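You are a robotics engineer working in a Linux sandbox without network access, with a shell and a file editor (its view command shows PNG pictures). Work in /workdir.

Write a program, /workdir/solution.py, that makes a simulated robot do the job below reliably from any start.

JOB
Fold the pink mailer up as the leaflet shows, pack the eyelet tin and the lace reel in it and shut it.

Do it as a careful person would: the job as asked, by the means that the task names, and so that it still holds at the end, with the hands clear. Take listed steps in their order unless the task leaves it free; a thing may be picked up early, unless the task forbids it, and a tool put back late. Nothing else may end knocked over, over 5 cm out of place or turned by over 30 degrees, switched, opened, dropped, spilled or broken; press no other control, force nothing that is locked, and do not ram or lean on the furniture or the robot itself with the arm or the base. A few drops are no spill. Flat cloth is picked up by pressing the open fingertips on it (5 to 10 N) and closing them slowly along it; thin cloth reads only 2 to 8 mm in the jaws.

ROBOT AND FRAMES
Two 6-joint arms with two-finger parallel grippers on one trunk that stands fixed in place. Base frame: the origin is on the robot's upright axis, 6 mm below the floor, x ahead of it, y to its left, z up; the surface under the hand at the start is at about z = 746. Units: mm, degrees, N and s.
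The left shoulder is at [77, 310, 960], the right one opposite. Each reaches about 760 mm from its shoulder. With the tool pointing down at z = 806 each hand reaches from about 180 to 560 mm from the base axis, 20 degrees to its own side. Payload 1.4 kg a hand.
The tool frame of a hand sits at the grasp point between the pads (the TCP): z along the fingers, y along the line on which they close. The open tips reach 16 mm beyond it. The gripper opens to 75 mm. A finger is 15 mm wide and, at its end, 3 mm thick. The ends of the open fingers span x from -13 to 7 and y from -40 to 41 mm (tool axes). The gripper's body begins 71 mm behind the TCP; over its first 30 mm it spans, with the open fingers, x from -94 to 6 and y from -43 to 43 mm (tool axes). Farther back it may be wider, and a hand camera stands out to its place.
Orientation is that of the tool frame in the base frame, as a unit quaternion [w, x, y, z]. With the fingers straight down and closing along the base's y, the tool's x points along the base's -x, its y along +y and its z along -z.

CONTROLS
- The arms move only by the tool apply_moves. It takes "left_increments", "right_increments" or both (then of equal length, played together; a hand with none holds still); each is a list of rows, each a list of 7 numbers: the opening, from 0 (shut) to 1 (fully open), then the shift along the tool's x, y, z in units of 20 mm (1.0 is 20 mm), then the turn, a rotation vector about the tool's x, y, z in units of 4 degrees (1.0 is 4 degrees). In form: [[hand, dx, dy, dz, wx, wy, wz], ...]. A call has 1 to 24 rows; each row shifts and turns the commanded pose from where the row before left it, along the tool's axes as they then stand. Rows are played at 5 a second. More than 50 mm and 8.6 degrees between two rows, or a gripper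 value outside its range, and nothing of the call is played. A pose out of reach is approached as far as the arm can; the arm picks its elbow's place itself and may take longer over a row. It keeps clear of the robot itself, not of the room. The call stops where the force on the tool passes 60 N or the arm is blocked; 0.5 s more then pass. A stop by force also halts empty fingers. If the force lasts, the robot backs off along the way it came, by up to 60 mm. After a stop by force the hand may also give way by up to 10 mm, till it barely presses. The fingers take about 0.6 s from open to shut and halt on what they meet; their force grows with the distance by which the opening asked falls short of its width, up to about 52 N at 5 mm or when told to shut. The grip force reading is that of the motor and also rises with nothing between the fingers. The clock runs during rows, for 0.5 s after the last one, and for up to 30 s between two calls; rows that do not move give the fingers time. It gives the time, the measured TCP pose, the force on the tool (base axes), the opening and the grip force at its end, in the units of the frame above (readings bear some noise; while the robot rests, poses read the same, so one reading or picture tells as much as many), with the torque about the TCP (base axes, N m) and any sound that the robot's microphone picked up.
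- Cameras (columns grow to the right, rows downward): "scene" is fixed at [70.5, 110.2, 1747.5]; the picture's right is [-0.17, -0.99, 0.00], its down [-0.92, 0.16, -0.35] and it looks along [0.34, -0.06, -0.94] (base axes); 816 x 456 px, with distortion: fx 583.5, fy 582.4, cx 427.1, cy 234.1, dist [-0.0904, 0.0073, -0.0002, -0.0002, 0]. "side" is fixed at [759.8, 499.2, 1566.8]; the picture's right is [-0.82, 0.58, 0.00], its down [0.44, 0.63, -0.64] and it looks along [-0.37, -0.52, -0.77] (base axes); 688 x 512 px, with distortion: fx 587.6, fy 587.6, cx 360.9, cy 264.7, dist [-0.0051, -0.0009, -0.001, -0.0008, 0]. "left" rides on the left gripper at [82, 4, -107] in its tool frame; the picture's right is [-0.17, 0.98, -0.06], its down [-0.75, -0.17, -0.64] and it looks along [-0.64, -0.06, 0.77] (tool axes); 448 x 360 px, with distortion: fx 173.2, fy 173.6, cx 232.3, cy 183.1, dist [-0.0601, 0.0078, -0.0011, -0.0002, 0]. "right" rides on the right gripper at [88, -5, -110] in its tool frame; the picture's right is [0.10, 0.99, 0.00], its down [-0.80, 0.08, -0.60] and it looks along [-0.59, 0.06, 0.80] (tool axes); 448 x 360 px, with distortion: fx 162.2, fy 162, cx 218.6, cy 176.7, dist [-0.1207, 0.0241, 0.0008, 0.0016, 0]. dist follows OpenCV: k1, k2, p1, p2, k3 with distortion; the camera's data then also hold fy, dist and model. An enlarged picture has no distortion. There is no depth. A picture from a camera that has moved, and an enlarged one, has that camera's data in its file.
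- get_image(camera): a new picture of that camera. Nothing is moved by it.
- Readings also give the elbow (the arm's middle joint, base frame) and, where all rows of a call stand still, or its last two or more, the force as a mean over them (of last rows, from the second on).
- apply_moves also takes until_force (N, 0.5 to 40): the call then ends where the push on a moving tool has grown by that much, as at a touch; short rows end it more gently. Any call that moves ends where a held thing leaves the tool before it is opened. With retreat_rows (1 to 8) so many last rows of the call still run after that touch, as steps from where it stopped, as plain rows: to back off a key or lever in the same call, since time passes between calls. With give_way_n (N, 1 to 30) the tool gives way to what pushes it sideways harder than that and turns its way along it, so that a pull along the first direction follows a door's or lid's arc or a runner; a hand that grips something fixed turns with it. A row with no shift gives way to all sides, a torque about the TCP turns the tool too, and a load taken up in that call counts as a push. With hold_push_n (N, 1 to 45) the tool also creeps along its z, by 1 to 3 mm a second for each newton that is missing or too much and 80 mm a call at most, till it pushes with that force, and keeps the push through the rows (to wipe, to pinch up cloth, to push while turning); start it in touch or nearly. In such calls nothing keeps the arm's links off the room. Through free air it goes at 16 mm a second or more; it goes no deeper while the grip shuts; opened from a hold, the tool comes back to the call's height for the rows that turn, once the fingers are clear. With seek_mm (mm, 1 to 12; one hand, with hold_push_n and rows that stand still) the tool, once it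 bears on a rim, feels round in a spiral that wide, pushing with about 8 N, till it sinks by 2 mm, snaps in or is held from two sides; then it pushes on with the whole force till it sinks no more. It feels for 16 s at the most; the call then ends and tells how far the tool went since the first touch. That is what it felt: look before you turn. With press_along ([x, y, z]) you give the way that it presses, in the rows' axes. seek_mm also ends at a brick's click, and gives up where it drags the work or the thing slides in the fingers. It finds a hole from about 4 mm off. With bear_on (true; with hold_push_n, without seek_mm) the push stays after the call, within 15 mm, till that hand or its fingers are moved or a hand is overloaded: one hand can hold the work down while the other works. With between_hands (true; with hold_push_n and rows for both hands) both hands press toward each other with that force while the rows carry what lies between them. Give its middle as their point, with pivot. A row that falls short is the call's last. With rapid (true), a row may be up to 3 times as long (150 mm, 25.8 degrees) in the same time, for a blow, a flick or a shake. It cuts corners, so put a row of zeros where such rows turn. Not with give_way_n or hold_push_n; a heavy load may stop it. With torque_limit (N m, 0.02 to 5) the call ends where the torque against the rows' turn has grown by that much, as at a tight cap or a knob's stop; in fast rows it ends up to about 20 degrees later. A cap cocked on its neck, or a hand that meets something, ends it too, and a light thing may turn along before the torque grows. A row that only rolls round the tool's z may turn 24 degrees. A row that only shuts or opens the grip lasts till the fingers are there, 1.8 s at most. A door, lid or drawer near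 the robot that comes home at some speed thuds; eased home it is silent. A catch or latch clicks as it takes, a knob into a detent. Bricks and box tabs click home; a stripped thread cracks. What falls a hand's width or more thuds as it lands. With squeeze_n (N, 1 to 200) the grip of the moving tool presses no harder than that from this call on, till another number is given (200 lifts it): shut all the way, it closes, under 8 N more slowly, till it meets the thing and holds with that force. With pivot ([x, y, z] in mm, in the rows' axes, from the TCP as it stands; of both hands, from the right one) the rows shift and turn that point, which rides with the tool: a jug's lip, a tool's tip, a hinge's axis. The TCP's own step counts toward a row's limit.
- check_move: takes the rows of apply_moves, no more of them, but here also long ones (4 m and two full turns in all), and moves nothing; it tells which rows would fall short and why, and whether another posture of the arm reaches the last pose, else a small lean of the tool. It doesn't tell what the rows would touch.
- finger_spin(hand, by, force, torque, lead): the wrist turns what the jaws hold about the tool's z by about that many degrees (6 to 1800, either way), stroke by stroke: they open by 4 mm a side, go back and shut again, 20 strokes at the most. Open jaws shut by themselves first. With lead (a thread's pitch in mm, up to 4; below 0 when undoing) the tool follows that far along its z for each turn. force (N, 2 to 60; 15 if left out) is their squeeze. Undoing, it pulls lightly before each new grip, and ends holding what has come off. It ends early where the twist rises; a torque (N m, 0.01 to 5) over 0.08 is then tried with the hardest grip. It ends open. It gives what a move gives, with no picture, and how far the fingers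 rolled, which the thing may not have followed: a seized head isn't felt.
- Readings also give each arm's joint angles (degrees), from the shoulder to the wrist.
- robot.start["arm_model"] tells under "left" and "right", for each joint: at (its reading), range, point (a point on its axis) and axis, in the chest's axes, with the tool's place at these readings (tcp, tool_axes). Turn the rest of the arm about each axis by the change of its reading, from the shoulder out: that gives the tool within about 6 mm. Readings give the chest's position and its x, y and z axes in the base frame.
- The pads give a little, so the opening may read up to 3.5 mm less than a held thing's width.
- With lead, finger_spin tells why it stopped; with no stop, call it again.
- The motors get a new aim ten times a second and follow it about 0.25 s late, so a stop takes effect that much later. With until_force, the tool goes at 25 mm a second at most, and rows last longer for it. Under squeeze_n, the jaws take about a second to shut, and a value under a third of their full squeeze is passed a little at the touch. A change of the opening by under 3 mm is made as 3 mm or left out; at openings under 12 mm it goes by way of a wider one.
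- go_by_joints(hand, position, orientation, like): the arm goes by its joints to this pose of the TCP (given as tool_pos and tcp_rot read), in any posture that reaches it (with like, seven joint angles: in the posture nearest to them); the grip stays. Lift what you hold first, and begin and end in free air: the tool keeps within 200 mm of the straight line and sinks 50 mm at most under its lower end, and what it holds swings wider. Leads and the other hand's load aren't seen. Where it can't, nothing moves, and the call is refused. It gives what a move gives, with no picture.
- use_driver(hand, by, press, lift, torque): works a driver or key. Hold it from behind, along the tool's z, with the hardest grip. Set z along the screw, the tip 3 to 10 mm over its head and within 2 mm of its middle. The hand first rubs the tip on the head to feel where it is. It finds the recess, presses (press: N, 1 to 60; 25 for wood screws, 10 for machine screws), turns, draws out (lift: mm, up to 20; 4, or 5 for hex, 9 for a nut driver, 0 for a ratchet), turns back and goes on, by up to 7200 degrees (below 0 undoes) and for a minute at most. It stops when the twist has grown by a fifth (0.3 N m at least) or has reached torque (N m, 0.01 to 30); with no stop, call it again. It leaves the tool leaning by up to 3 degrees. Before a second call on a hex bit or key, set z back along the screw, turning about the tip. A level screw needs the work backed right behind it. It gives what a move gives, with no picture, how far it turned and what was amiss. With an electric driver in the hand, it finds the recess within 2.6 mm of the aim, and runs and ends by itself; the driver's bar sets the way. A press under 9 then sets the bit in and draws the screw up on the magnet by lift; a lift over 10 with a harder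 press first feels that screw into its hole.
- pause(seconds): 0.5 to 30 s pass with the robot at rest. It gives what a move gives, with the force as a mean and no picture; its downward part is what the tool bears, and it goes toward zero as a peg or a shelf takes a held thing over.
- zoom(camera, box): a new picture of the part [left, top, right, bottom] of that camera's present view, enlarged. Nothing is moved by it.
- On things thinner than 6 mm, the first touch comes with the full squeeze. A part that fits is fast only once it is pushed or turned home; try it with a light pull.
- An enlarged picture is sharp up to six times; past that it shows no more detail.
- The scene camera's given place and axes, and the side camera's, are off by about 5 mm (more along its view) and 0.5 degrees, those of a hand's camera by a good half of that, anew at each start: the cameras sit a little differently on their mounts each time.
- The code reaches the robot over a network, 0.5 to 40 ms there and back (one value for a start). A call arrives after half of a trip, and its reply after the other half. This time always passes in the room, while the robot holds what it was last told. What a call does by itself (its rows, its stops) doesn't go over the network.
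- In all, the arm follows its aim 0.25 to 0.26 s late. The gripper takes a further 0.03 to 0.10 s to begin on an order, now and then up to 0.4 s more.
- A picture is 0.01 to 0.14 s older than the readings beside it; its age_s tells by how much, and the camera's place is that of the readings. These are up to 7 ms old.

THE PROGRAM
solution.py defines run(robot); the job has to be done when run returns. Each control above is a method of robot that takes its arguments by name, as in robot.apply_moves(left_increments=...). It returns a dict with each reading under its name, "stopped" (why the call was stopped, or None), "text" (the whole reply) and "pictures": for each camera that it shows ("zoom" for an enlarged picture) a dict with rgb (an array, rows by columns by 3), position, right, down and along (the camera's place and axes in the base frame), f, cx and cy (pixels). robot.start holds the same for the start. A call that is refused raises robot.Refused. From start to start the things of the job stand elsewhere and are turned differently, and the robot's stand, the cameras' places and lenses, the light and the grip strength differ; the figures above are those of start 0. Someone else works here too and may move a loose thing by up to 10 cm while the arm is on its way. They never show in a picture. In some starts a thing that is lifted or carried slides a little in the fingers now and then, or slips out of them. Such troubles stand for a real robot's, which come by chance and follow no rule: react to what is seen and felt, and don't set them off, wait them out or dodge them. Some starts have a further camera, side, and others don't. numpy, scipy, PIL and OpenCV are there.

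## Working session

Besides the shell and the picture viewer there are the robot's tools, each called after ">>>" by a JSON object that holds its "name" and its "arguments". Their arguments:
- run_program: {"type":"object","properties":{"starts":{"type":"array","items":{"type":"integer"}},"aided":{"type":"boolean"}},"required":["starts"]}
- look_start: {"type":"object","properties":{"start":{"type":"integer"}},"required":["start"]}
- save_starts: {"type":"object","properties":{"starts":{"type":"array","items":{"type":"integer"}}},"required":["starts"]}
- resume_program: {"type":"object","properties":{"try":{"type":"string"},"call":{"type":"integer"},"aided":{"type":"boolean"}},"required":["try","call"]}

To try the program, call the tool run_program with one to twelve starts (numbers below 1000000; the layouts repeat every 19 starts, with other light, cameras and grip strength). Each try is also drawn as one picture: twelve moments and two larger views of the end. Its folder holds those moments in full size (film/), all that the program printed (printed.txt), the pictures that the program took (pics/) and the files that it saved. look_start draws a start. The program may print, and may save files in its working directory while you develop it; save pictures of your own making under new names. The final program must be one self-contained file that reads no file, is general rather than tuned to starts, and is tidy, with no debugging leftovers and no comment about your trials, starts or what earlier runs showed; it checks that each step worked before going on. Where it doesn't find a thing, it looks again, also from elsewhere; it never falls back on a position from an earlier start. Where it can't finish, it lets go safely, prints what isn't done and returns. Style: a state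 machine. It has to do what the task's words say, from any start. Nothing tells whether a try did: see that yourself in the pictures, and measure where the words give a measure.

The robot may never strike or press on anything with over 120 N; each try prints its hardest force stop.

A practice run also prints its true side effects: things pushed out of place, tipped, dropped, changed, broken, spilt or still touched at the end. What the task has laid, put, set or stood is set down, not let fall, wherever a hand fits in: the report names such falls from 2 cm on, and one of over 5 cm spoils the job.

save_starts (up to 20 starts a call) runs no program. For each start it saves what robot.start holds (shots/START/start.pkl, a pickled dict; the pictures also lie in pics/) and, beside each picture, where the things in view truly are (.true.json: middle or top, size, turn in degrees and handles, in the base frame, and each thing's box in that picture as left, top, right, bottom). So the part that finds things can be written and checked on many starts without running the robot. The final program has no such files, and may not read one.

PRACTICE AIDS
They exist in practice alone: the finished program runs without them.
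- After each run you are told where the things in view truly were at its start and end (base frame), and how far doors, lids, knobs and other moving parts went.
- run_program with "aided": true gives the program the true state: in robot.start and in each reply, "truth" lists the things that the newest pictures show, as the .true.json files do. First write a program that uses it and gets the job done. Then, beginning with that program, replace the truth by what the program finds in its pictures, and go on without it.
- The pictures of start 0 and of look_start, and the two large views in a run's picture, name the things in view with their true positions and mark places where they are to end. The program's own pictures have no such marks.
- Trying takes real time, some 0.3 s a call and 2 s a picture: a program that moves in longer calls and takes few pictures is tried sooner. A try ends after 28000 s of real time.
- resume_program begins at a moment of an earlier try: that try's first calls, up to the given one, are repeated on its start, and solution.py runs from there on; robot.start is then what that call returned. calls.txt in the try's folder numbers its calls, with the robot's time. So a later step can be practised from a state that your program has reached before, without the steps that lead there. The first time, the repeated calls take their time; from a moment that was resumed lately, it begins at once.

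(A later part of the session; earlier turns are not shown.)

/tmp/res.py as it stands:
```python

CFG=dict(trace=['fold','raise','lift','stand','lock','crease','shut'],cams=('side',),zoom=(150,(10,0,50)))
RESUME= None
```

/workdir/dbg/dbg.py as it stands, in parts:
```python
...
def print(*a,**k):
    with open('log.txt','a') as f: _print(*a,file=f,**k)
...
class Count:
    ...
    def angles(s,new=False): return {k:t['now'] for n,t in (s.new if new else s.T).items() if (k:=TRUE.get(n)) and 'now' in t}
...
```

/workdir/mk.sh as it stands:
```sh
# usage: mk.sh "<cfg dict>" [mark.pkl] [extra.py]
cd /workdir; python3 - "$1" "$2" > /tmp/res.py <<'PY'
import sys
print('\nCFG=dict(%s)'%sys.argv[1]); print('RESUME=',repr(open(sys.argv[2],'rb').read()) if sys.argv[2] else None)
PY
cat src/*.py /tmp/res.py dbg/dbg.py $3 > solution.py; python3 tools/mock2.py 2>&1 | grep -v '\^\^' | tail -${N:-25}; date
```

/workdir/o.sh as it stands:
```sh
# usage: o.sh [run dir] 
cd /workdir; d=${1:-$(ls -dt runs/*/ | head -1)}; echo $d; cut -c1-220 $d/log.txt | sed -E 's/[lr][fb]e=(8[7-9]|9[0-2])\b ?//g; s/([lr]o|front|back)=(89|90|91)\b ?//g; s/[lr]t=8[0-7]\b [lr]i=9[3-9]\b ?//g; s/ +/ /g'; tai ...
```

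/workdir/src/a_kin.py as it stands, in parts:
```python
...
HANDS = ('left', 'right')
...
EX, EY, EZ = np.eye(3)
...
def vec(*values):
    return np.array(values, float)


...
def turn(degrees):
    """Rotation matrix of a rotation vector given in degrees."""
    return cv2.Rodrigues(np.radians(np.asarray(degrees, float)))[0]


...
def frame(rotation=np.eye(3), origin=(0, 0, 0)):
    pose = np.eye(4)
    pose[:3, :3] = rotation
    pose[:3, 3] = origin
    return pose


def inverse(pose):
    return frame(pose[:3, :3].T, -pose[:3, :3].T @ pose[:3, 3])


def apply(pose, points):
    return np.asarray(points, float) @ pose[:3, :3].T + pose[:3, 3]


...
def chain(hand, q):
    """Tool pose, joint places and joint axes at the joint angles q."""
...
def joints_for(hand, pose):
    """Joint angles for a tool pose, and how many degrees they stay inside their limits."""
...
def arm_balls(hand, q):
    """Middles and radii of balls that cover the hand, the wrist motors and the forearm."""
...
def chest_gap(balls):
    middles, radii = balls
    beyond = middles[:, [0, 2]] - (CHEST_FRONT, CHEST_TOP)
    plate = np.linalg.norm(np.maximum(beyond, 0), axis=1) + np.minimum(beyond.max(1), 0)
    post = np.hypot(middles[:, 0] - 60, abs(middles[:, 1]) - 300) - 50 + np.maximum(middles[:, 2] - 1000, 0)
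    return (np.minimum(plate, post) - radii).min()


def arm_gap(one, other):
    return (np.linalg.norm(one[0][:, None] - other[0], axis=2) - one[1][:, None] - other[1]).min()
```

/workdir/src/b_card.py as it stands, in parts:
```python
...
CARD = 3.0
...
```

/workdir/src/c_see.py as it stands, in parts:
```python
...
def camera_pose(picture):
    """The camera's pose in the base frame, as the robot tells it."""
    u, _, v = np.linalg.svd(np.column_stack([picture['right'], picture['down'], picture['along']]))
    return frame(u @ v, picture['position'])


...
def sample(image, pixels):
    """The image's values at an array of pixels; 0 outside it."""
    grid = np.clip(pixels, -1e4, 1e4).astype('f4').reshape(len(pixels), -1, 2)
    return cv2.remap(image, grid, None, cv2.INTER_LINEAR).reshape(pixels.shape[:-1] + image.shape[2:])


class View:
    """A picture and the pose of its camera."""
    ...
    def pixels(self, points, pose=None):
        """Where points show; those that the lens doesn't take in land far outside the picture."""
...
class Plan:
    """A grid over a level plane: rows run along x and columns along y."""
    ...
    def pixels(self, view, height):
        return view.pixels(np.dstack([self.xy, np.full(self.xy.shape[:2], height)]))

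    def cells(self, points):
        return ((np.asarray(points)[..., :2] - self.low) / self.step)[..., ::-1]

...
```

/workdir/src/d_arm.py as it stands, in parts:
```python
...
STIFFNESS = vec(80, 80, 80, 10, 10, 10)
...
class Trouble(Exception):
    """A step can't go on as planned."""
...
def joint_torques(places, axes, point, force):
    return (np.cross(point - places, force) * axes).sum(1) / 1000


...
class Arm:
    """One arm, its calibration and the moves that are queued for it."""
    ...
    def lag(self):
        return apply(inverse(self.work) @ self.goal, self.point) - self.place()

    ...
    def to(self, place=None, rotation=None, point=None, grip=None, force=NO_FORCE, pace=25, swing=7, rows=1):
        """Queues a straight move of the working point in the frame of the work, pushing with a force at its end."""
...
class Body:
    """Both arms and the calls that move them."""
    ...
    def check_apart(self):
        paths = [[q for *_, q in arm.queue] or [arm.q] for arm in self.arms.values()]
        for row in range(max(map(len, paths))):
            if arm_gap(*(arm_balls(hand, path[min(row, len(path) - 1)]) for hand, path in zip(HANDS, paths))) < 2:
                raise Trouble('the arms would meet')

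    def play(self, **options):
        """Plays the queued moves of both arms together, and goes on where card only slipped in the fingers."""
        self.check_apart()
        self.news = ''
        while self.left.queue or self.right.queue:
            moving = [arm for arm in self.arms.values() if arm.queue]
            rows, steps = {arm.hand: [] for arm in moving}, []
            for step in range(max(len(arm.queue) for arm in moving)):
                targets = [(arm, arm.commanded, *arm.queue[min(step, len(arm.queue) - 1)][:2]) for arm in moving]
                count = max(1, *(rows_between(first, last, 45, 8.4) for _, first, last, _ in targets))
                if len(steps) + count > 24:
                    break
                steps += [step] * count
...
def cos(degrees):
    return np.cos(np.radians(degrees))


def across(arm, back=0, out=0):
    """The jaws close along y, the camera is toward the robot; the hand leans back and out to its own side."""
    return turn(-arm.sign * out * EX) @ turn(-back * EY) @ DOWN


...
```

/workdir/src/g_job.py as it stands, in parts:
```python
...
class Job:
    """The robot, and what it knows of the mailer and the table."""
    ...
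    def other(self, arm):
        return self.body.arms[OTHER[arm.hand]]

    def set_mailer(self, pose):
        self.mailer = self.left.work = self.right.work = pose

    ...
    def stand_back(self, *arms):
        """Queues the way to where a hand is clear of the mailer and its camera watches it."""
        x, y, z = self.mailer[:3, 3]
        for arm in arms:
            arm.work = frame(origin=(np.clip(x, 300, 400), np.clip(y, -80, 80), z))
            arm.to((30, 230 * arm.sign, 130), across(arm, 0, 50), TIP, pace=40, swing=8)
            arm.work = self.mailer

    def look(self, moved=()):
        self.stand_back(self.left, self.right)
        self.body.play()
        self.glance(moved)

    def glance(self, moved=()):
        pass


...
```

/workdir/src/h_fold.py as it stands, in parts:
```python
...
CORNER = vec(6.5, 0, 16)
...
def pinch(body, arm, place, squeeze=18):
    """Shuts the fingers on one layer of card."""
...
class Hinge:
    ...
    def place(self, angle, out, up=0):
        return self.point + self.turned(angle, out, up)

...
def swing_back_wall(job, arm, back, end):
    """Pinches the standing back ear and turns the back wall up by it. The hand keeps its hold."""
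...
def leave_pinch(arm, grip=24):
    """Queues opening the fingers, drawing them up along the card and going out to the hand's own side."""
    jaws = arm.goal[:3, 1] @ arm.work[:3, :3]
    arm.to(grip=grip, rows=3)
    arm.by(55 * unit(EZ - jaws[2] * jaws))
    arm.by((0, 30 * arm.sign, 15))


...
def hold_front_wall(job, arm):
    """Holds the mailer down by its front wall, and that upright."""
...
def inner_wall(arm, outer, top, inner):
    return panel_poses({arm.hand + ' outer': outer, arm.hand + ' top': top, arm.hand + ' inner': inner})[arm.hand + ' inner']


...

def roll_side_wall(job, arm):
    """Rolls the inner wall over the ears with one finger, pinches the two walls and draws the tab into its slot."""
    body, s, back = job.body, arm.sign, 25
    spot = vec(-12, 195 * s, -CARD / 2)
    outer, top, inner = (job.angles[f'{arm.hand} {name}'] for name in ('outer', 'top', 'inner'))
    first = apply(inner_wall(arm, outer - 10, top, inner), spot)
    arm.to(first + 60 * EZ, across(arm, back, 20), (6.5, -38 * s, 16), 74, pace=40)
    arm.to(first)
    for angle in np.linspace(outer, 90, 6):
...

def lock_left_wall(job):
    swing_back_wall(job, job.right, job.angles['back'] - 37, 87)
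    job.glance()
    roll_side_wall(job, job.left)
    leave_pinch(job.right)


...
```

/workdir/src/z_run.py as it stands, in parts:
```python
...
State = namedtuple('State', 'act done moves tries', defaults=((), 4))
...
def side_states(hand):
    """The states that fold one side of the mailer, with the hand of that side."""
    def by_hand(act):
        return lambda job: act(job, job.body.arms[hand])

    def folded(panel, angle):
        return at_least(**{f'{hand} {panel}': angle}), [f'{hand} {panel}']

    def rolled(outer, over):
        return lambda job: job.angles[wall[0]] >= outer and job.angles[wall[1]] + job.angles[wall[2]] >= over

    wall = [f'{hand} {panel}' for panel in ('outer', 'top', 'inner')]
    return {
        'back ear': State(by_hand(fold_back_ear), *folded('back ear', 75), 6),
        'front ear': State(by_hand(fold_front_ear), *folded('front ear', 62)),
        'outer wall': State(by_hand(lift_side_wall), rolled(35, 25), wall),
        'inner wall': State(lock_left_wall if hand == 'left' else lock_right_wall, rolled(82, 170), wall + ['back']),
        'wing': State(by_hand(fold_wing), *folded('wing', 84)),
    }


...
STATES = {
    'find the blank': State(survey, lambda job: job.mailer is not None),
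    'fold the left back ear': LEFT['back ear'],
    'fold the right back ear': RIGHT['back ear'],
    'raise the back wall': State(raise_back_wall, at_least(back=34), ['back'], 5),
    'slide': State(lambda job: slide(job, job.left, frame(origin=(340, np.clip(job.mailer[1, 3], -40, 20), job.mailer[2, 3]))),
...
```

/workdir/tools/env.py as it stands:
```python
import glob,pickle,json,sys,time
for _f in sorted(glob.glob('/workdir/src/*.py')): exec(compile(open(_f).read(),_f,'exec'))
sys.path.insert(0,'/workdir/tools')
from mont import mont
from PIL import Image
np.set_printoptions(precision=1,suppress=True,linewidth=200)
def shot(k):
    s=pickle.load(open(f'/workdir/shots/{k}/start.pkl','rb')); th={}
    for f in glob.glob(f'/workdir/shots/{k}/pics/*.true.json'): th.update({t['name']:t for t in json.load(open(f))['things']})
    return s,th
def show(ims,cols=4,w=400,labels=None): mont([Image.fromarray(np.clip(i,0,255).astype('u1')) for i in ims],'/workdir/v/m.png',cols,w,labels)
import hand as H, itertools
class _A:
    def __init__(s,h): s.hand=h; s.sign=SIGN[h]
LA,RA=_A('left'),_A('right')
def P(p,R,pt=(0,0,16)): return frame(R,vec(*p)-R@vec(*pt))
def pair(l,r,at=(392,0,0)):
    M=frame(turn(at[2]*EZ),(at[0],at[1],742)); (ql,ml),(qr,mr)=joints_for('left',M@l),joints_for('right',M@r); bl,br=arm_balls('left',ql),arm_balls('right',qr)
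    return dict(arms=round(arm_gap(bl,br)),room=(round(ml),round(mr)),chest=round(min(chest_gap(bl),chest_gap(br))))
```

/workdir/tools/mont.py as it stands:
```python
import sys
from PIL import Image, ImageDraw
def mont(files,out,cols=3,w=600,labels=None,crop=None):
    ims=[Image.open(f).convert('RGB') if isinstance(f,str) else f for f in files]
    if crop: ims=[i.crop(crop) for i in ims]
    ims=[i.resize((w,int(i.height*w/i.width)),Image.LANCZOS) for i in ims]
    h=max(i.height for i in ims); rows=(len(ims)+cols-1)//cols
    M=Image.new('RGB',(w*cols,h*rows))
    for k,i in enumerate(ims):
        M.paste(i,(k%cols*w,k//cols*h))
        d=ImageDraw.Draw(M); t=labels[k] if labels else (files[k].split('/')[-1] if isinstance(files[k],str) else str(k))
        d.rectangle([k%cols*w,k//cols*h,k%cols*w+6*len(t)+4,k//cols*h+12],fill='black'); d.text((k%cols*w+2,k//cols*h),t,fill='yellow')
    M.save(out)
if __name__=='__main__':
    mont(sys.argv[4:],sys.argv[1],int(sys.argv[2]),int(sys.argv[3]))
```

```bash
cd /workdir
python3 - <<'E'
exec(open('tools/env.py').read())
ims=[]
for k in range(19):
    s,th=shot(k); p=s['pictures']['scene']; v=View(p,camera_pose(p)); z=th['pink mailer']['centre'][2]
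    pl=Plan((100,-450),(800,450),2.25); im=sample(v.rgb,pl.pixels(v,z)).copy()
    for x in (300,400,500,600): cv2.line(im,tuple(pl.cells((x,-450)).astype(int)),tuple(pl.cells((x,450)).astype(int)),(255,255,0) if x==600 else (0,200,255),1)
    cv2.line(im,tuple(pl.cells((100,0)).astype(int)),tuple(pl.cells((800,0)).astype(int)),(0,200,255),1)
    ims.append(im[::-1,::-1])
show(ims,5,400)
E
```

```text
(no output)
```

View /workdir/v/m.png

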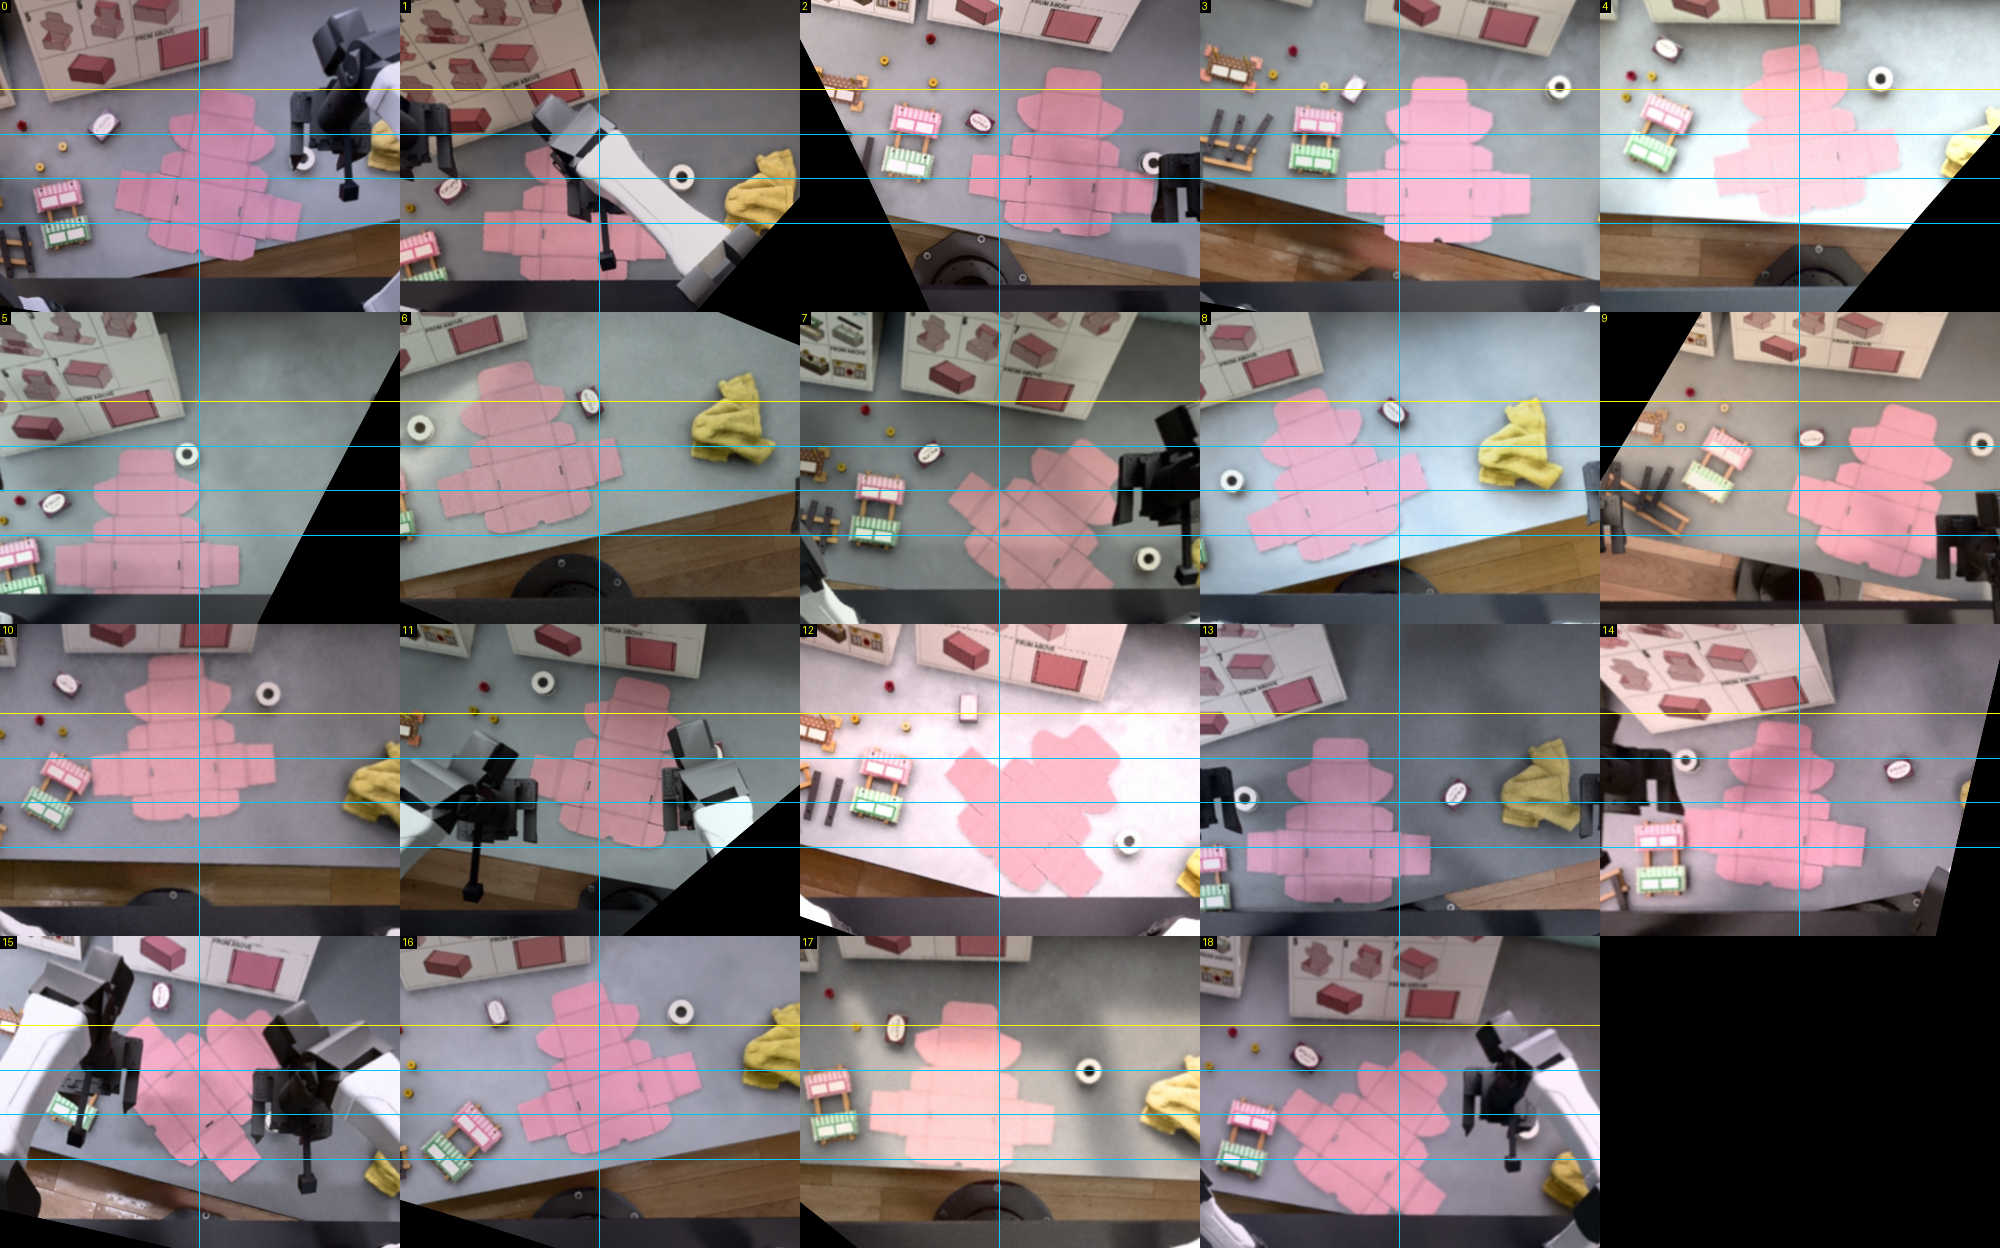

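```bash
cd /workdir && python3 - <<'E'
s=open('src/h_fold.py').read()
a=s.index("def roll_side_wall"); b=s.index("def lock_left_wall")
s=s[:a]+'''def lay_inner_wall_over(job, arm, spot, back):
    """Queues standing the outer wall up and bringing the inner one level over the ears, under the inner finger."""
    s, finger = arm.sign, (6.5, -38 * arm.sign, 16)
    outer, top, inner = (job.angles[f'{arm.hand} {name}'] for name in ('outer', 'top', 'inner'))
    if top + inner < 75:
        first = apply(inner_wall(arm, outer - 10, top, inner), spot)
        arm.to(first + 60 * EZ, across(arm, back, 20), finger, 74, pace=40)
        arm.to(first)
        for angle in np.linspace(outer, 90, 6):
            arm.to(apply(inner_wall(arm, angle, top + (angle - outer) / 3, inner), spot), force=(0, -s * angle / 60, -0.5))
    else:
        arm.to((spot[0], 125 * s, 150), across(arm, back, 34), finger, 74, pace=40)
        arm.to((spot[0], 125 * s, 82))
        arm.to((spot[0], 20 * s, 82), force=-2.5 * s * EY, pace=10)
    arm.to(apply(inner_wall(arm, 90, 75, 18), spot), across(arm, back, 20), force=(0, -1.5 * s, -1.5), pace=10)


def roll_side_wall(job, arm):
    """Rolls the inner wall over the ears with one finger, pinches the two walls and draws the tab into its slot."""
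    body, s, back = job.body, arm.sign, 25
    spot = vec(-12, 195 * s, -CARD / 2)
    lay_inner_wall_over(job, arm, spot, back)
    body.play(squeeze_n=200)
    for top, inner, lean in ((80, 22, 19), (85, 28, 17), (88, 40, 14), (86, 55, 10), (84, 70, 6), (78, 84, 0)):
        pose = inner_wall(arm, 90, top, inner)
        tip = apply(pose, spot)
        grip = (83 - s * tip[1]) / cos(lean)
        arm.to(tip, across(arm, back, lean), (6.5, -s * grip / 2, 16), grip, force=(0, 0, 2 * pose[2, 2]), rows=2)
    body.play()
    low = 9 + np.clip(arm.lag()[2], -4, 2)
    for squeeze in (26, 36, 46):
        arm.to((spot[0], 70 * s, low), across(arm, back, -2), CORNER, 27, force=-EZ, rows=3)
        arm.to((spot[0], 72 * s, low), grip=0, rows=2)
        arm.to((spot[0], 74 * s, low + 5), across(arm, back, 5), force=EZ, rows=6)
        body.play(squeeze_n=squeeze)
        if arm.width < 10.5:
            break
    arm.to((spot[0], 75 * s, low + 3), across(arm, back), rows=2)
    arm.to(force=-18 * EZ, rows=8)
    body.play(squeeze_n=8)
    arm.to(arm.place(), rows=2)
    leave_pinch(arm, 40)
    job.stand_back(arm)
    body.play()
    job.angles.update({arm.hand + ' outer': 90, arm.hand + ' top': 83, arm.hand + ' inner': 97})


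'''+s[b:]
open('src/h_fold.py','w').write(s)
E
cat > tools/window.py <<'E'
exec(open('/workdir/tools/env.py').read())
import traceback
class Any(float):
    __lt__=__gt__=lambda s,o:True
class R: start=shot(0)[0]; Refused=KeyError
def record(acts,at,angles):
    job=Job(R); job.set_mailer(frame(turn(at[2]*EZ),(at[0],at[1],742))); job.angles.update(angles); rows=[]; last={h:None for h in HANDS}
    def add(s,goal,force):
        s.goal,s.force=goal,force; st=[f for f in traceback.extract_stack() if 'src/' in f.filename and f.name not in('to','by')]
        s.queue.append((inverse(job.mailer)@goal,force,s.point,st[-1].name+':%d'%st[-1].lineno,'pace=40' in st[-1].line))
    Arm.add=add; Arm.pose=lambda s:s.goal
    def play(b,**o):
        for i in range(max(len(a.queue) for a in b.arms.values())):
            for h,a in b.arms.items():
                if i<len(a.queue):
                    e=a.queue[i]; transit=e[4] and (i+1<len(a.queue) and a.queue[i+1][3]==e[3] or 'stand_back' in e[3]); last[h]=None if transit else e
            rows.append(dict(last))
        for a in b.arms.values(): a.queue=[]; a.width=Any(0)
    Body.play=play; Body.pause=lambda s,t:None; Job.glance=lambda s,m=():None
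    job.look()
    for a in acts: STATES[a].act(job); job.look()
    return rows
def margins(rows,at,z=742):
    M=frame(turn(at[2]*EZ),(at[0],at[1],z)); w={}
    def note(k,v,t):
        if v<w.get(k,(999,))[0]: w[k]=(round(v),t)
    for r in rows:
        B={}
        for h,e in r.items():
            if e is None: continue
            q,room=joints_for(h,M@e[0]); note('room',room,h[0]+e[3]); pose,pl,ax=chain(h,q)
            B[h]=arm_balls(h,q); note('chest',chest_gap(arm_balls(h,q+np.degrees(joint_torques(pl,ax,apply(pose,e[2]),e[1])/STIFFNESS)))-25,h[0]+e[3])
        if len(B)==2: note('arms',arm_gap(*B.values()),r['left'][3]+'/'+r['right'][3])
    return w
N=list(STATES)
if __name__=='__main__':
  for name,acts,at,ang,grid in [('P1',N[1:3],(300,0,0),{},[(x,y,a) for x in (240,300,360) for y,a in((0,0),(0,-20),(90,0),(90,20),(90,-20),(-160,-17))]),
     ('P3',N[6:],(380,-20,0),{'back':38,'front':50,'left back ear':102,'right back ear':90},[(x,y,a) for x in (350,380,410) for y,a in((0,0),(0,-10),(0,10),(-50,0),(50,0),(-100,0),(-100,-10))])]:
    rows=record(acts,at,ang)[::3]; print(name,len(rows))
    for g in grid: print(g,' '.join('%s %d %s'%(k,v[0],v[1] if v[0]<6 else '') for k,v in margins(rows,g).items()))
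E
time python3 tools/window.py
```

```text
P1 92
(240, 0, 0) room 26  chest -6 lpress_down:15 arms 35 
(240, 0, -20) room 19  chest -51 rpress_down:15 arms 35 
(240, 90, 0) room 16  chest -5 rpress_down:15 arms 35 
(240, 90, 20) room 6  chest -56 lpress_down:15 arms 35 
(240, 90, -20) room 20  chest -46 rpress_down:15 arms 35 
(240, -160, -17) room -17 llift_edge:72 chest -42 rpress_down:15 arms 37 
(300, 0, 0) room 24  chest 51  arms 35 
(300, 0, -20) room 21  chest 2 rpress_down:15 arms 35 
(300, 90, 0) room 6  chest 51  arms 35 
(300, 90, 20) room -10 rlift_edge:80 chest 0 lpress_down:15 arms 35 
(300, 90, -20) room 13  chest 6  arms 35 
(300, -160, -17) room -35 llift_edge:72 chest 17  arms 37 
(360, 0, 0) room 11  chest 109  arms 35 
(360, 0, -20) room -2 llift_edge:72 chest 57  arms 35 
(360, 90, 0) room -16 rlift_edge:80 chest 108  arms 35 
(360, 90, 20) room -31 rlift_edge:80 chest 58  arms 35 
(360, 90, -20) room 0 rlift_edge:80 chest 60  arms 35 
(360, -160, -17) room -54 llift_edge:72 chest 74  arms 37 
P3 407
(350, 0, 0) room 17  chest -17 rroll_side_wall:406 arms -4 roll_side_wall:400/swing_back_wall:139
(350, 0, -10) room 11  chest -33 rlift_side_wall:341 arms 0 roll_side_wall:400/swing_back_wall:139
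(350, 0, 10) room 4 rtuck_flap:93 chest -33 llift_side_wall:341 arms -9 roll_side_wall:400/swing_back_wall:139
(350, -50, 0) room 11  chest -20 rroll_side_wall:406 arms -6 roll_side_wall:400/swing_back_wall:139
(350, 50, 0) room 9  chest -15 rroll_side_wall:406 arms 1 roll_side_wall:400/swing_back_wall:139
(350, -100, 0) room 3 rtake:54 chest -22 rroll_side_wall:406 arms -5 roll_side_wall:400/swing_back_wall:139
(350, -100, -10) room 6  chest -33 rlift_side_wall:341 arms -1 roll_side_wall:400/swing_back_wall:139
(380, 0, 0) room 8  chest 10  arms 2 roll_side_wall:400/swing_back_wall:139
(380, 0, -10) room 15  chest -7 rlift_side_wall:341 arms 5 roll_side_wall:400/swing_back_wall:139
(380, 0, 10) room -4 rtuck_flap:93 chest -9 llift_side_wall:339 arms -3 roll_side_wall:400/swing_back_wall:139
(380, -50, 0) room 8  chest 8  arms -1 roll_side_wall:400/swing_back_wall:139
(380, 50, 0) room -2 rtuck_flap:93 chest 12  arms 6 
(380, -100, 0) room 3 rtuck_flap:93 chest 5 rroll_side_wall:406 arms 0 roll_side_wall:400/swing_back_wall:139
(380, -100, -10) room 6  chest -7 rlift_side_wall:341 arms 4 roll_side_wall:400/swing_back_wall:139
(410, 0, 0) room -4 rtuck_flap:93 chest 38  arms 7 
(410, 0, -10) room 3 lsweep_flat:289 chest 23  arms 9 
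(410, 0, 10) room -19 rtuck_flap:93 chest 20  arms 2 roll_side_wall:400/swing_back_wall:139
(410, -50, 0) room 2 rtuck_flap:93 chest 36  arms 5 roll_side_wall:400/swing_back_wall:139
(410, 50, 0) room -14 rtuck_flap:93 chest 40  arms 11 
(410, -100, 0) room -3 rtuck_flap:93 chest 33  arms 5 roll_side_wall:400/swing_back_wall:139
(410, -100, -10) room -6 lleave_pinch:148 chest 23  arms 9 
real	0m6.582s
user	0m6.683s
sys	0m0.083s
```

```bash
cd /workdir
N=25 sh mk.sh "trace=['lock'],cams=('side',),zoom=(120,(10,0,50)),once=['lock']" runs/065_start19/mark_375.pkl
```

```text
lock the right inner wall
  warn [('lock_right_wall', 1110), ('hold_front_wall', 933), ('pinch', 714)] {'l front': -1}
  warn [('lock_right_wall', 1111), ('roll_side_wall', 1077)] {'r right top': 2, 'r right inner': -1}
  warn [('lock_right_wall', 1111), ('roll_side_wall', 1089)] {'r right front ear': -1, 'r right back ear': 1}
end
mock time 30
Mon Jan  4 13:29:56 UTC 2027
```

>>> {"name": "resume_program", "arguments": {"try": "065_start19", "call": 375, "aided": true}}

```text
start 19: the program ran to its end; ended at 560 s after 26 calls; force stops 0; side effects: none; picture: runs/066_start19/film.png
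truly, at the start (base frame, mm): pink mailer middle [334.0, -16.0, 748.0], turned -101.0 degrees; eyelet tin middle [511.0, 215.0, 754.0], turned -42.0 degrees; pink mailer inside top [338.0, -17.0, 749.0], turned -101.0 degrees; lace reel middle [435.0, -224.0, 755.0], turned 5.0 degrees; spacer strip middle [227.0, 436.0, 759.0], turned 12.0 degrees; board rest middle [239.0, 494.0, 752.0], turned -6.0 degrees; spacer strip middle [240.0, 534.0, 759.0], turned -12.0 degrees; spacer strip middle [237.0, 389.0, 759.0], turned 12.0 degrees; spacer strip middle [178.0, 485.0, 755.0], turned -26.0 degrees; book back board middle [359.0, 513.0, 769.0], turned -78.0 degrees; spacer strip middle [197.0, 577.0, 756.0], turned 12.0 degrees; book page middle [276.0, 301.0, 760.0], turned -78.0 degrees; book page middle [356.0, 318.0, 760.0], turned -78.0 degrees; board rest middle [316.0, 310.0, 751.0], turned -78.0 degrees; yellow baby t-shirt middle [488.0, -456.0, 768.0], its own corners (two of the hem, then the upper outer ends) [[445.0, -546.0, 748.0], [491.0, -521.0, 768.0], [596.0, -514.0, 749.0], [432.0, -373.0, 747.0]], the middle of its top edge [579.0, -466.0, 754.0], 26% lying open; thumb nut middle [421.0, 359.0, 752.0], turned 143.0 degrees
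truly, at the end (base frame, mm): pink mailer middle [392.0, -23.0, 748.0], turned -94.0 degrees; eyelet tin middle [511.0, 215.0, 754.0], turned -42.0 degrees; pink mailer inside top [396.0, -24.0, 749.0], turned -94.0 degrees; lace reel middle [457.0, -227.0, 755.0], turned 0.0 degrees; pink mailer right inner wall middle [382.0, -163.0, 797.0], turned to 55.0 degrees (shut 90.0, open 0.0); pink mailer right lid wing middle [438.0, -116.0, 856.0], turned to -1.1 degrees (shut 90.0, open 0.0); pink mailer left lid wing middle [450.0, 62.0, 856.0], turned to 0.1 degrees (shut 90.0, open 0.0); pink mailer right wall top middle [382.0, -163.0, 765.0], turned to 26.1 degrees (shut 90.0, open 0.0); thumb nut middle [466.0, 308.0, 752.0], turned 102.0 degrees; book page middle [356.0, 318.0, 760.0], turned -78.0 degrees; pink mailer left wall top middle [397.0, 52.0, 809.0], turned to 79.7 degrees (shut 90.0, open 0.0); board rest middle [316.0, 310.0, 751.0], turned -78.0 degrees; thumb nut middle [421.0, 359.0, 752.0], turned 143.0 degrees; pink mailer right outer wall middle [384.0, -131.0, 755.0], turned to 14.2 degrees (shut 90.0, open 0.0); pink mailer left outer wall middle [397.0, 55.0, 779.0], turned to 89.6 degrees (shut 90.0, open 0.0); pink mailer left back ear middle [425.0, 50.0, 777.0], turned to 89.4 degrees (shut 90.0, open 0.0)
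truly, parts that move: pink mailer left inner wall turns from 90 (shut) to 0 (open) degrees: -0 at the start, -0 to 109.7 on the way, 99.9 at the end; pink mailer left wall top turns from 90 (shut) to 0 (open) degrees: -0 at the start, -0 to 90.3 on the way, 79.7 at the end; pink mailer left outer wall turns from 90 (shut) to 0 (open) degrees: -0 at the start, -0 to 90.9 on the way, 89.6 at the end; pink mailer left back ear turns from 90 (shut) to 0 (open) degrees: 0 at the start, 0 to 172 on the way, 89.4 at the end; pink mailer left front ear turns from 90 (shut) to 0 (open) degrees: -0 at the start, -12.7 to 172 on the way, 89.4 at the end; pink mailer left lid wing turns from 90 (shut) to 0 (open) degrees: 0 at the start, 0 to 0.1 on the way, 0.1 at the end; pink mailer back wall turns from 90 (shut) to 0 (open) degrees: -0 at the start, -0 to 89.1 on the way, 88.3 at the end; pink mailer lid turns from 90 (shut) to 0 (open) degrees: -0 at the start, -0.5 to 0.6 on the way, -0.5 at the end
```

```bash
cd /workdir && sh o.sh
```

```text
runs/066_start19/
MARK 375 lock the right inner wall t=520
hold_fro l -48,40,41 off -1,-4,-3 F 0.0,0.0,0.0 w46 | == 377 [0. 0. 0.] 0 back=87 lt=79 li=100 ri=42
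pinch l -48,40,41 off -1,-3,-3 F 0.0,0.0,0.0 w3 | == 379 [-1. -0. 0.] 0 back=87 lt=79 li=100 ri=42
hold_fro l -48,40,41 off -1,-2,-4 F 0.0,0.0,-8.0 w3 | == 381 [-1. -0. 0.] 0 back=87 lt=79 li=100 ri=42
roll_sid r -12,-23,62 off -4,-0,1 F 0.0,1.5,-1.5 w74 | == 383 [-1. -0. 0.] 0 lt=79 li=100 ro=69 rt=56 ri=42
roll_sid r -12,-55,17 off 4,10,21 F 0.0,0.0,-0.6 w61 | == 385 [7. 7. 0.] 1 lt=79 li=100 rbe=143 ro=73 rt=8 ri=109
roll_sid r -12,-74,10 off 8,11,26 F 0.0,0.0,1.0 w61 | == 387 [8. 7. 0.] 2 lt=79 li=100 rbe=121 ro=67 rt=12 ri=105
roll_sid r -12,-74,10 off 11,12,26 F 0.0,0.0,1.0 w61 | == 389 [11. 8. 0.] 2 lt=79 li=100 rbe=113 ro=66 rt=13 ri=105
roll_sid r -12,-74,10 off 13,12,26 F 0.0,0.0,1.0 w61 | == 391 [12. 9. 0.] 2 lt=79 li=100 rbe=102 ro=66 rt=12 ri=106
roll_sid r -12,-75,8 off -2,7,-5 F 0.0,0.0,-18.0 w61 | == 393 [8. 4. 0.] 1 lt=79 li=100 rbe=109 ro=66 rt=27 ri=91
 TEXT 394 ['stopped in row 17 (right hand): the held thing left the tool; the commanded pose is now the measured one']
roll_sid r 38,-229,130 off -0,-2,2 F 0.0,0.0,0.0 w41 | == 396 [ 13. -17. 11.] -1 9 front=88 back=88 lt=79 li=100 rfe=69 rt=26 ri=55
 == look 401 [5. 2. 0.] -2 lt=80 ro=14 rt=26 ri=55
MARK 401 end t=560
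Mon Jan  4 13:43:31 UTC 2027
```

```bash
cd /workdir && python3 - <<'E'
s=open('src/h_fold.py').read()
a=s.index("def lay_inner_wall_over"); b=s.index("    low = 9 + ")
s=s[:a]+'''def stand_outer_wall(job, arm, spot, back):
    """Queues standing the outer wall up: by the inner wall, or with the outer finger if that is bent far over."""
    s, finger = arm.sign, (6.5, -38 * arm.sign, 16)
    outer, top, inner = (job.angles[f'{arm.hand} {name}'] for name in ('outer', 'top', 'inner'))
    if top + inner < 75:
        first = apply(inner_wall(arm, outer - 10, top, inner), spot)
        arm.to(first + 60 * EZ, across(arm, back, 20), finger, 74, pace=40)
        arm.to(first)
        for angle in np.linspace(outer, 90, 6):
            arm.to(apply(inner_wall(arm, angle, top + (angle - outer) / 3, inner), spot), force=(0, -s * angle / 60, -0.5))
    else:
        arm.to((spot[0], 125 * s, 150), across(arm, back, 34), finger, 74, pace=40)
        arm.to((spot[0], 125 * s, 82))
        arm.to((spot[0], 20 * s, 82), force=-2.5 * s * EY, pace=10)


def roll_side_wall(job, arm):
    """Rolls the inner wall over the ears with one finger, pinches the two walls and draws the tab into its slot."""
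    body, s, back = job.body, arm.sign, 25
    spot = vec(-12, 192 * s, -CARD / 2)

    def roll(top, inner, lean, inward):
        pose = inner_wall(arm, 90, top, inner)
        tip = apply(pose, spot)
        grip = (82 - s * tip[1]) / cos(lean)
        arm.to(tip, across(arm, back, lean), (6.5, -s * grip / 2, 16), grip, (0, -inward * s, 2 * pose[2, 2]), 8, rows=2)

    stand_outer_wall(job, arm, spot, back)
    roll(75, 18, 20, 1.5)
    body.play(squeeze_n=16)
    for step in ((80, 22, 19, 1.5), (85, 28, 17, 1), (88, 40, 14, 1), (86, 55, 10, 0), (84, 70, 6, 0), (78, 84, 0, 0)):
        roll(*step)
    body.play()
'''+s[b:]
open('src/h_fold.py','w').write(s)
E
N=25 sh mk.sh "trace=['lock'],cams=('side',),zoom=(120,(10,0,50)),once=['lock']" runs/065_start19/mark_375.pkl
```

```text
lock the right inner wall
  warn [('lock_right_wall', 1114), ('hold_front_wall', 933), ('pinch', 714)] {'l front': -1}
  warn [('lock_right_wall', 1115), ('roll_side_wall', 1084)] {'r right top': 2, 'r right inner': -1}
  warn [('lock_right_wall', 1115), ('roll_side_wall', 1093)] {'r right front ear': -1, 'r right back ear': 1}
end
mock time 30
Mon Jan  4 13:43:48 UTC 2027
```

>>> {"name": "resume_program", "arguments": {"try": "065_start19", "call": 375, "aided": true}}

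```text
start 19: the program ran to its end; ended at 553 s after 21 calls; force stops 0; side effects: none; picture: runs/067_start19/film.png
truly, at the start (base frame, mm): pink mailer middle [334.0, -16.0, 748.0], turned -101.0 degrees; eyelet tin middle [511.0, 215.0, 754.0], turned -42.0 degrees; pink mailer inside top [338.0, -17.0, 749.0], turned -101.0 degrees; lace reel middle [435.0, -224.0, 755.0], turned 5.0 degrees; spacer strip middle [227.0, 436.0, 759.0], turned 12.0 degrees; board rest middle [239.0, 494.0, 752.0], turned -6.0 degrees; spacer strip middle [240.0, 534.0, 759.0], turned -12.0 degrees; spacer strip middle [237.0, 389.0, 759.0], turned 12.0 degrees; spacer strip middle [178.0, 485.0, 755.0], turned -26.0 degrees; book back board middle [359.0, 513.0, 769.0], turned -78.0 degrees; spacer strip middle [197.0, 577.0, 756.0], turned 12.0 degrees; book page middle [276.0, 301.0, 760.0], turned -78.0 degrees; book page middle [356.0, 318.0, 760.0], turned -78.0 degrees; board rest middle [316.0, 310.0, 751.0], turned -78.0 degrees; yellow baby t-shirt middle [488.0, -456.0, 768.0], its own corners (two of the hem, then the upper outer ends) [[445.0, -546.0, 748.0], [491.0, -521.0, 768.0], [596.0, -514.0, 749.0], [432.0, -373.0, 747.0]], the middle of its top edge [579.0, -466.0, 754.0], 26% lying open; thumb nut middle [421.0, 359.0, 752.0], turned 143.0 degrees
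truly, at the end (base frame, mm): pink mailer middle [387.0, -26.0, 748.0], turned -92.0 degrees; eyelet tin middle [511.0, 215.0, 754.0], turned -42.0 degrees; pink mailer inside top [391.0, -26.0, 749.0], turned -92.0 degrees; lace reel middle [457.0, -227.0, 755.0], turned 0.0 degrees; pink mailer right lid wing middle [437.0, -117.0, 856.0], turned to 0.2 degrees (shut 90.0, open 0.0); pink mailer left lid wing middle [444.0, 62.0, 856.0], turned to 0.1 degrees (shut 90.0, open 0.0); thumb nut middle [466.0, 308.0, 752.0], turned 102.0 degrees; book page middle [356.0, 318.0, 760.0], turned -78.0 degrees; pink mailer left wall top middle [389.0, 50.0, 809.0], turned to 79.4 degrees (shut 90.0, open 0.0); pink mailer right wall top middle [384.0, -101.0, 810.0], turned to 79.0 degrees (shut 90.0, open 0.0); board rest middle [316.0, 310.0, 751.0], turned -78.0 degrees; thumb nut middle [421.0, 359.0, 752.0], turned 143.0 degrees; pink mailer left outer wall middle [389.0, 53.0, 779.0], turned to 89.6 degrees (shut 90.0, open 0.0); pink mailer left back ear middle [418.0, 48.0, 778.0], turned to 89.6 degrees (shut 90.0, open 0.0); pink mailer left inner wall middle [389.0, 46.0, 780.0], turned to 99.9 degrees (shut 90.0, open 0.0); pink mailer right back ear middle [413.0, -102.0, 778.0], turned to 89.5 degrees (shut 90.0, open 0.0)
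truly, parts that move: pink mailer right lid wing turns from 90 (shut) to 0 (open) degrees: 0.2 at the start, 0.2 to 0.2 on the way, 0.2 at the end; pink mailer left lid wing turns from 90 (shut) to 0 (open) degrees: 0.1 at the start, 0.1 to 0.1 on the way, 0.1 at the end; pink mailer right wall top turns from 90 (shut) to 0 (open) degrees: 56.3 at the start, 56.3 to 85.6 on the way, 79 at the end; pink mailer right inner wall turns from 90 (shut) to 0 (open) degrees: 42 at the start, 41.9 to 109.3 on the way, 100.3 at the end; pink mailer left wall top turns from 90 (shut) to 0 (open) degrees: 79.4 at the start, 79.4 to 79.4 on the way, 79.4 at the end; pink mailer right outer wall turns from 90 (shut) to 0 (open) degrees: 51 at the start, 50.9 to 90 on the way, 89.6 at the end; pink mailer left outer wall turns from 90 (shut) to 0 (open) degrees: 89.6 at the start, 89.6 to 89.6 on the way, 89.6 at the end; pink mailer left back ear turns from 90 (shut) to 0 (open) degrees: 89.6 at the start, 89.6 to 89.6 on the way, 89.6 at the end
```

```bash
cd /workdir && sh o.sh | tail -12
```

```text
MARK 375 lock the right inner wall t=520
hold_fro l -48,40,41 off -1,-4,-2 F 0.0,0.0,0.0 w46 | == 377 [0. 0. 0.] 0 back=87 lt=79 li=100 ro=51 ri=42
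pinch l -48,40,41 off -3,-1,-2 F 0.0,0.0,0.0 w3 | == 379 [-2. -0. 0.] 1 back=87 lt=79 li=100 ro=51 ri=42
hold_fro l -48,40,41 off -2,-0,-4 F 0.0,0.0,-8.0 w3 | == 381 [-1. -0. 0.] 1 back=87 lt=79 li=100 ro=51 ri=42
roll_sid r -12,-26,62 off -2,-2,-0 F 0.0,1.5,-2.0 w62 | == 383 [-1. -0. 0.] 1 back=87 lt=79 li=100 ro=81 rt=60 ri=43
roll_sid r -12,-56,19 off -4,3,2 F 0.0,0.0,-0.6 w27 | == 385 [-1. -0. 0.] 1 back=87 lt=79 li=100 ro=88 rt=86 ri=72
roll_sid r -12,-74,12 off -1,0,2 F 0.0,0.0,1.0 w9 | == 387 [0. 0. 1.] 0 1 back=87 lt=79 li=100 rt=71 ri=109
roll_sid r -12,-75,10 off -6,0,0 F 0.0,0.0,-18.0 w9 | == 389 [ 0. -1. 0.] 0 back=87 lt=79 li=100 rt=75 ri=105
roll_sid r 38,-229,130 off -1,-4,4 F 0.0,0.0,0.0 w40 | == 391 [ 0. -1. 0.] 0 back=87 lt=79 li=100 rt=79 ri=100
 == look 396 [ 0. -1. 0.] 0 lt=79 li=100 rt=79
MARK 396 end t=553
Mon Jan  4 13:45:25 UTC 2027
```

```bash
cd /workdir && python3 - <<'E'
s=open('src/h_fold.py').read()
a=s.index("        if arm.width < 10.5:")
s=s[:a]+'''        if 6 < arm.width < 10.5:
            return
    raise Trouble(f'the {arm.hand} walls do not close')


def click_tab_home(job, arm):
    """Draws the pinched inner wall down till its tab clicks. The other hand makes room for that."""
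    body, holder = job.body, job.other(arm)
    leave_pinch(holder)
    job.stand_back(holder)
    body.play()
    place = arm.place()
    for lean in (6, 9, 12):
        arm.to(place, across(arm, 25, -lean), force=-18 * EZ, rows=8)
        body.play(squeeze_n=lean + 4)
        arm.to(place, across(arm, 25), grip=13, rows=3)
        if 'click' in body.news:
            break
        arm.to(grip=0, rows=4)
    leave_pinch(arm, 36)
    job.angles.update({arm.hand + ' outer': 90, arm.hand + ' top': 85, arm.hand + ' inner': 95})


def lock_side_wall(job, arm):
    """The other hand holds the back wall upright if it isn't yet, or else the front wall."""
    if job.angles['back'] < 75:
        swing_back_wall(job, job.other(arm), job.angles['back'] - 37, 87)
        job.glance(['back'])
    else:
        hold_front_wall(job, job.other(arm))
    job.body.news = ''
    roll_side_wall(job, arm)
    click_tab_home(job, arm)
'''
s=s.replace("pinches the two walls and draws the tab into its slot.","and pinches the two walls together.")
open('src/h_fold.py','w').write(s)
s=open('src/d_arm.py').read()
s=s.replace("        self.check_apart()\n        self.news = ''\n","        self.check_apart()\n")
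open('src/d_arm.py','w').write(s)
s=open('src/z_run.py').read()
s=s.replace("State(lock_left_wall if hand == 'left' else lock_right_wall,","State(by_hand(lock_side_wall),")
open('src/z_run.py','w').write(s)
E
N=25 sh mk.sh "trace=['lock'],cams=('side',),zoom=(120,(10,0,50)),once=['lock']" runs/065_start19/mark_375.pkl
```

```text
lock the right inner wall
  warn [('lock_side_wall', 1122), ('hold_front_wall', 932), ('pinch', 713)] {'l front': -1}
  warn [('lock_side_wall', 1124), ('roll_side_wall', 1083)] {'r right top': 2, 'r right inner': -1}
  warn [('lock_side_wall', 1124), ('roll_side_wall', 1092)] {'r right front ear': -1, 'r right back ear': 1}
  warn [('look', 664)] {'r right outer': -1}
end
mock time 38
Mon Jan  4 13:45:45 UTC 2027
```

>>> {"name": "resume_program", "arguments": {"try": "065_start19", "call": 375, "aided": true}}

```text
start 19: the program ran to its end; ended at 559 s after 23 calls; force stops 0; side effects: none; picture: runs/068_start19/film.png
truly, at the start (base frame, mm): pink mailer middle [334.0, -16.0, 748.0], turned -101.0 degrees; eyelet tin middle [511.0, 215.0, 754.0], turned -42.0 degrees; pink mailer inside top [338.0, -17.0, 749.0], turned -101.0 degrees; lace reel middle [435.0, -224.0, 755.0], turned 5.0 degrees; spacer strip middle [227.0, 436.0, 759.0], turned 12.0 degrees; board rest middle [239.0, 494.0, 752.0], turned -6.0 degrees; spacer strip middle [240.0, 534.0, 759.0], turned -12.0 degrees; spacer strip middle [237.0, 389.0, 759.0], turned 12.0 degrees; spacer strip middle [178.0, 485.0, 755.0], turned -26.0 degrees; book back board middle [359.0, 513.0, 769.0], turned -78.0 degrees; spacer strip middle [197.0, 577.0, 756.0], turned 12.0 degrees; book page middle [276.0, 301.0, 760.0], turned -78.0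 degrees; book page middle [356.0, 318.0, 760.0], turned -78.0 degrees; board rest middle [316.0, 310.0, 751.0], turned -78.0 degrees; yellow baby t-shirt middle [488.0, -456.0, 768.0], its own corners (two of the hem, then the upper outer ends) [[445.0, -546.0, 748.0], [491.0, -521.0, 768.0], [596.0, -514.0, 749.0], [432.0, -373.0, 747.0]], the middle of its top edge [579.0, -466.0, 754.0], 26% lying open; thumb nut middle [421.0, 359.0, 752.0], turned 143.0 degrees
truly, at the end (base frame, mm): pink mailer middle [383.0, -26.0, 748.0], turned -88.0 degrees; eyelet tin middle [511.0, 215.0, 754.0], turned -42.0 degrees; pink mailer inside top [387.0, -26.0, 749.0], turned -88.0 degrees; lace reel middle [457.0, -227.0, 755.0], turned 0.0 degrees; pink mailer left lid wing middle [431.0, 65.0, 856.0], turned to 0.1 degrees (shut 90.0, open 0.0); pink mailer right lid wing middle [435.0, -113.0, 856.0], turned to 0.1 degrees (shut 90.0, open 0.0); thumb nut middle [466.0, 308.0, 752.0], turned 102.0 degrees; book page middle [356.0, 318.0, 760.0], turned -78.0 degrees; pink mailer left wall top middle [381.0, 50.0, 809.0], turned to 79.4 degrees (shut 90.0, open 0.0); pink mailer right wall top middle [384.0, -101.0, 809.0], turned to 83.4 degrees (shut 90.0, open 0.0); board rest middle [316.0, 310.0, 751.0], turned -78.0 degrees; thumb nut middle [421.0, 359.0, 752.0], turned 143.0 degrees; pink mailer left outer wall middle [380.0, 53.0, 779.0], turned to 89.6 degrees (shut 90.0, open 0.0); pink mailer right outer wall middle [385.0, -104.0, 779.0], turned to 89.6 degrees (shut 90.0, open 0.0); pink mailer left inner wall middle [381.0, 46.0, 780.0], turned to 99.9 degrees (shut 90.0, open 0.0); pink mailer right back ear middle [412.0, -100.0, 777.0], turned to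 89.9 degrees (shut 90.0, open 0.0)
truly, parts that move: pink mailer right lid wing turns from 90 (shut) to 0 (open) degrees: 0.2 at the start, 0.1 to 0.2 on the way, 0.1 at the end; pink mailer left lid wing turns from 90 (shut) to 0 (open) degrees: 0.1 at the start, 0.1 to 0.1 on the way, 0.1 at the end; pink mailer right wall top turns from 90 (shut) to 0 (open) degrees: 56.3 at the start, 56.3 to 87.3 on the way, 83.4 at the end; pink mailer right inner wall turns from 90 (shut) to 0 (open) degrees: 42 at the start, 42 to 115 on the way, 95.5 at the end; pink mailer left wall top turns from 90 (shut) to 0 (open) degrees: 79.4 at the start, 79.4 to 79.4 on the way, 79.4 at the end; pink mailer right outer wall turns from 90 (shut) to 0 (open) degrees: 51 at the start, 51 to 90.4 on the way, 89.6 at the end; pink mailer left outer wall turns from 90 (shut) to 0 (open) degrees: 89.6 at the start, 89.6 to 89.6 on the way, 89.6 at the end; pink mailer left back ear turns from 90 (shut) to 0 (open) degrees: 89.6 at the start, 89.6 to 89.6 on the way, 89.6 at the end
```

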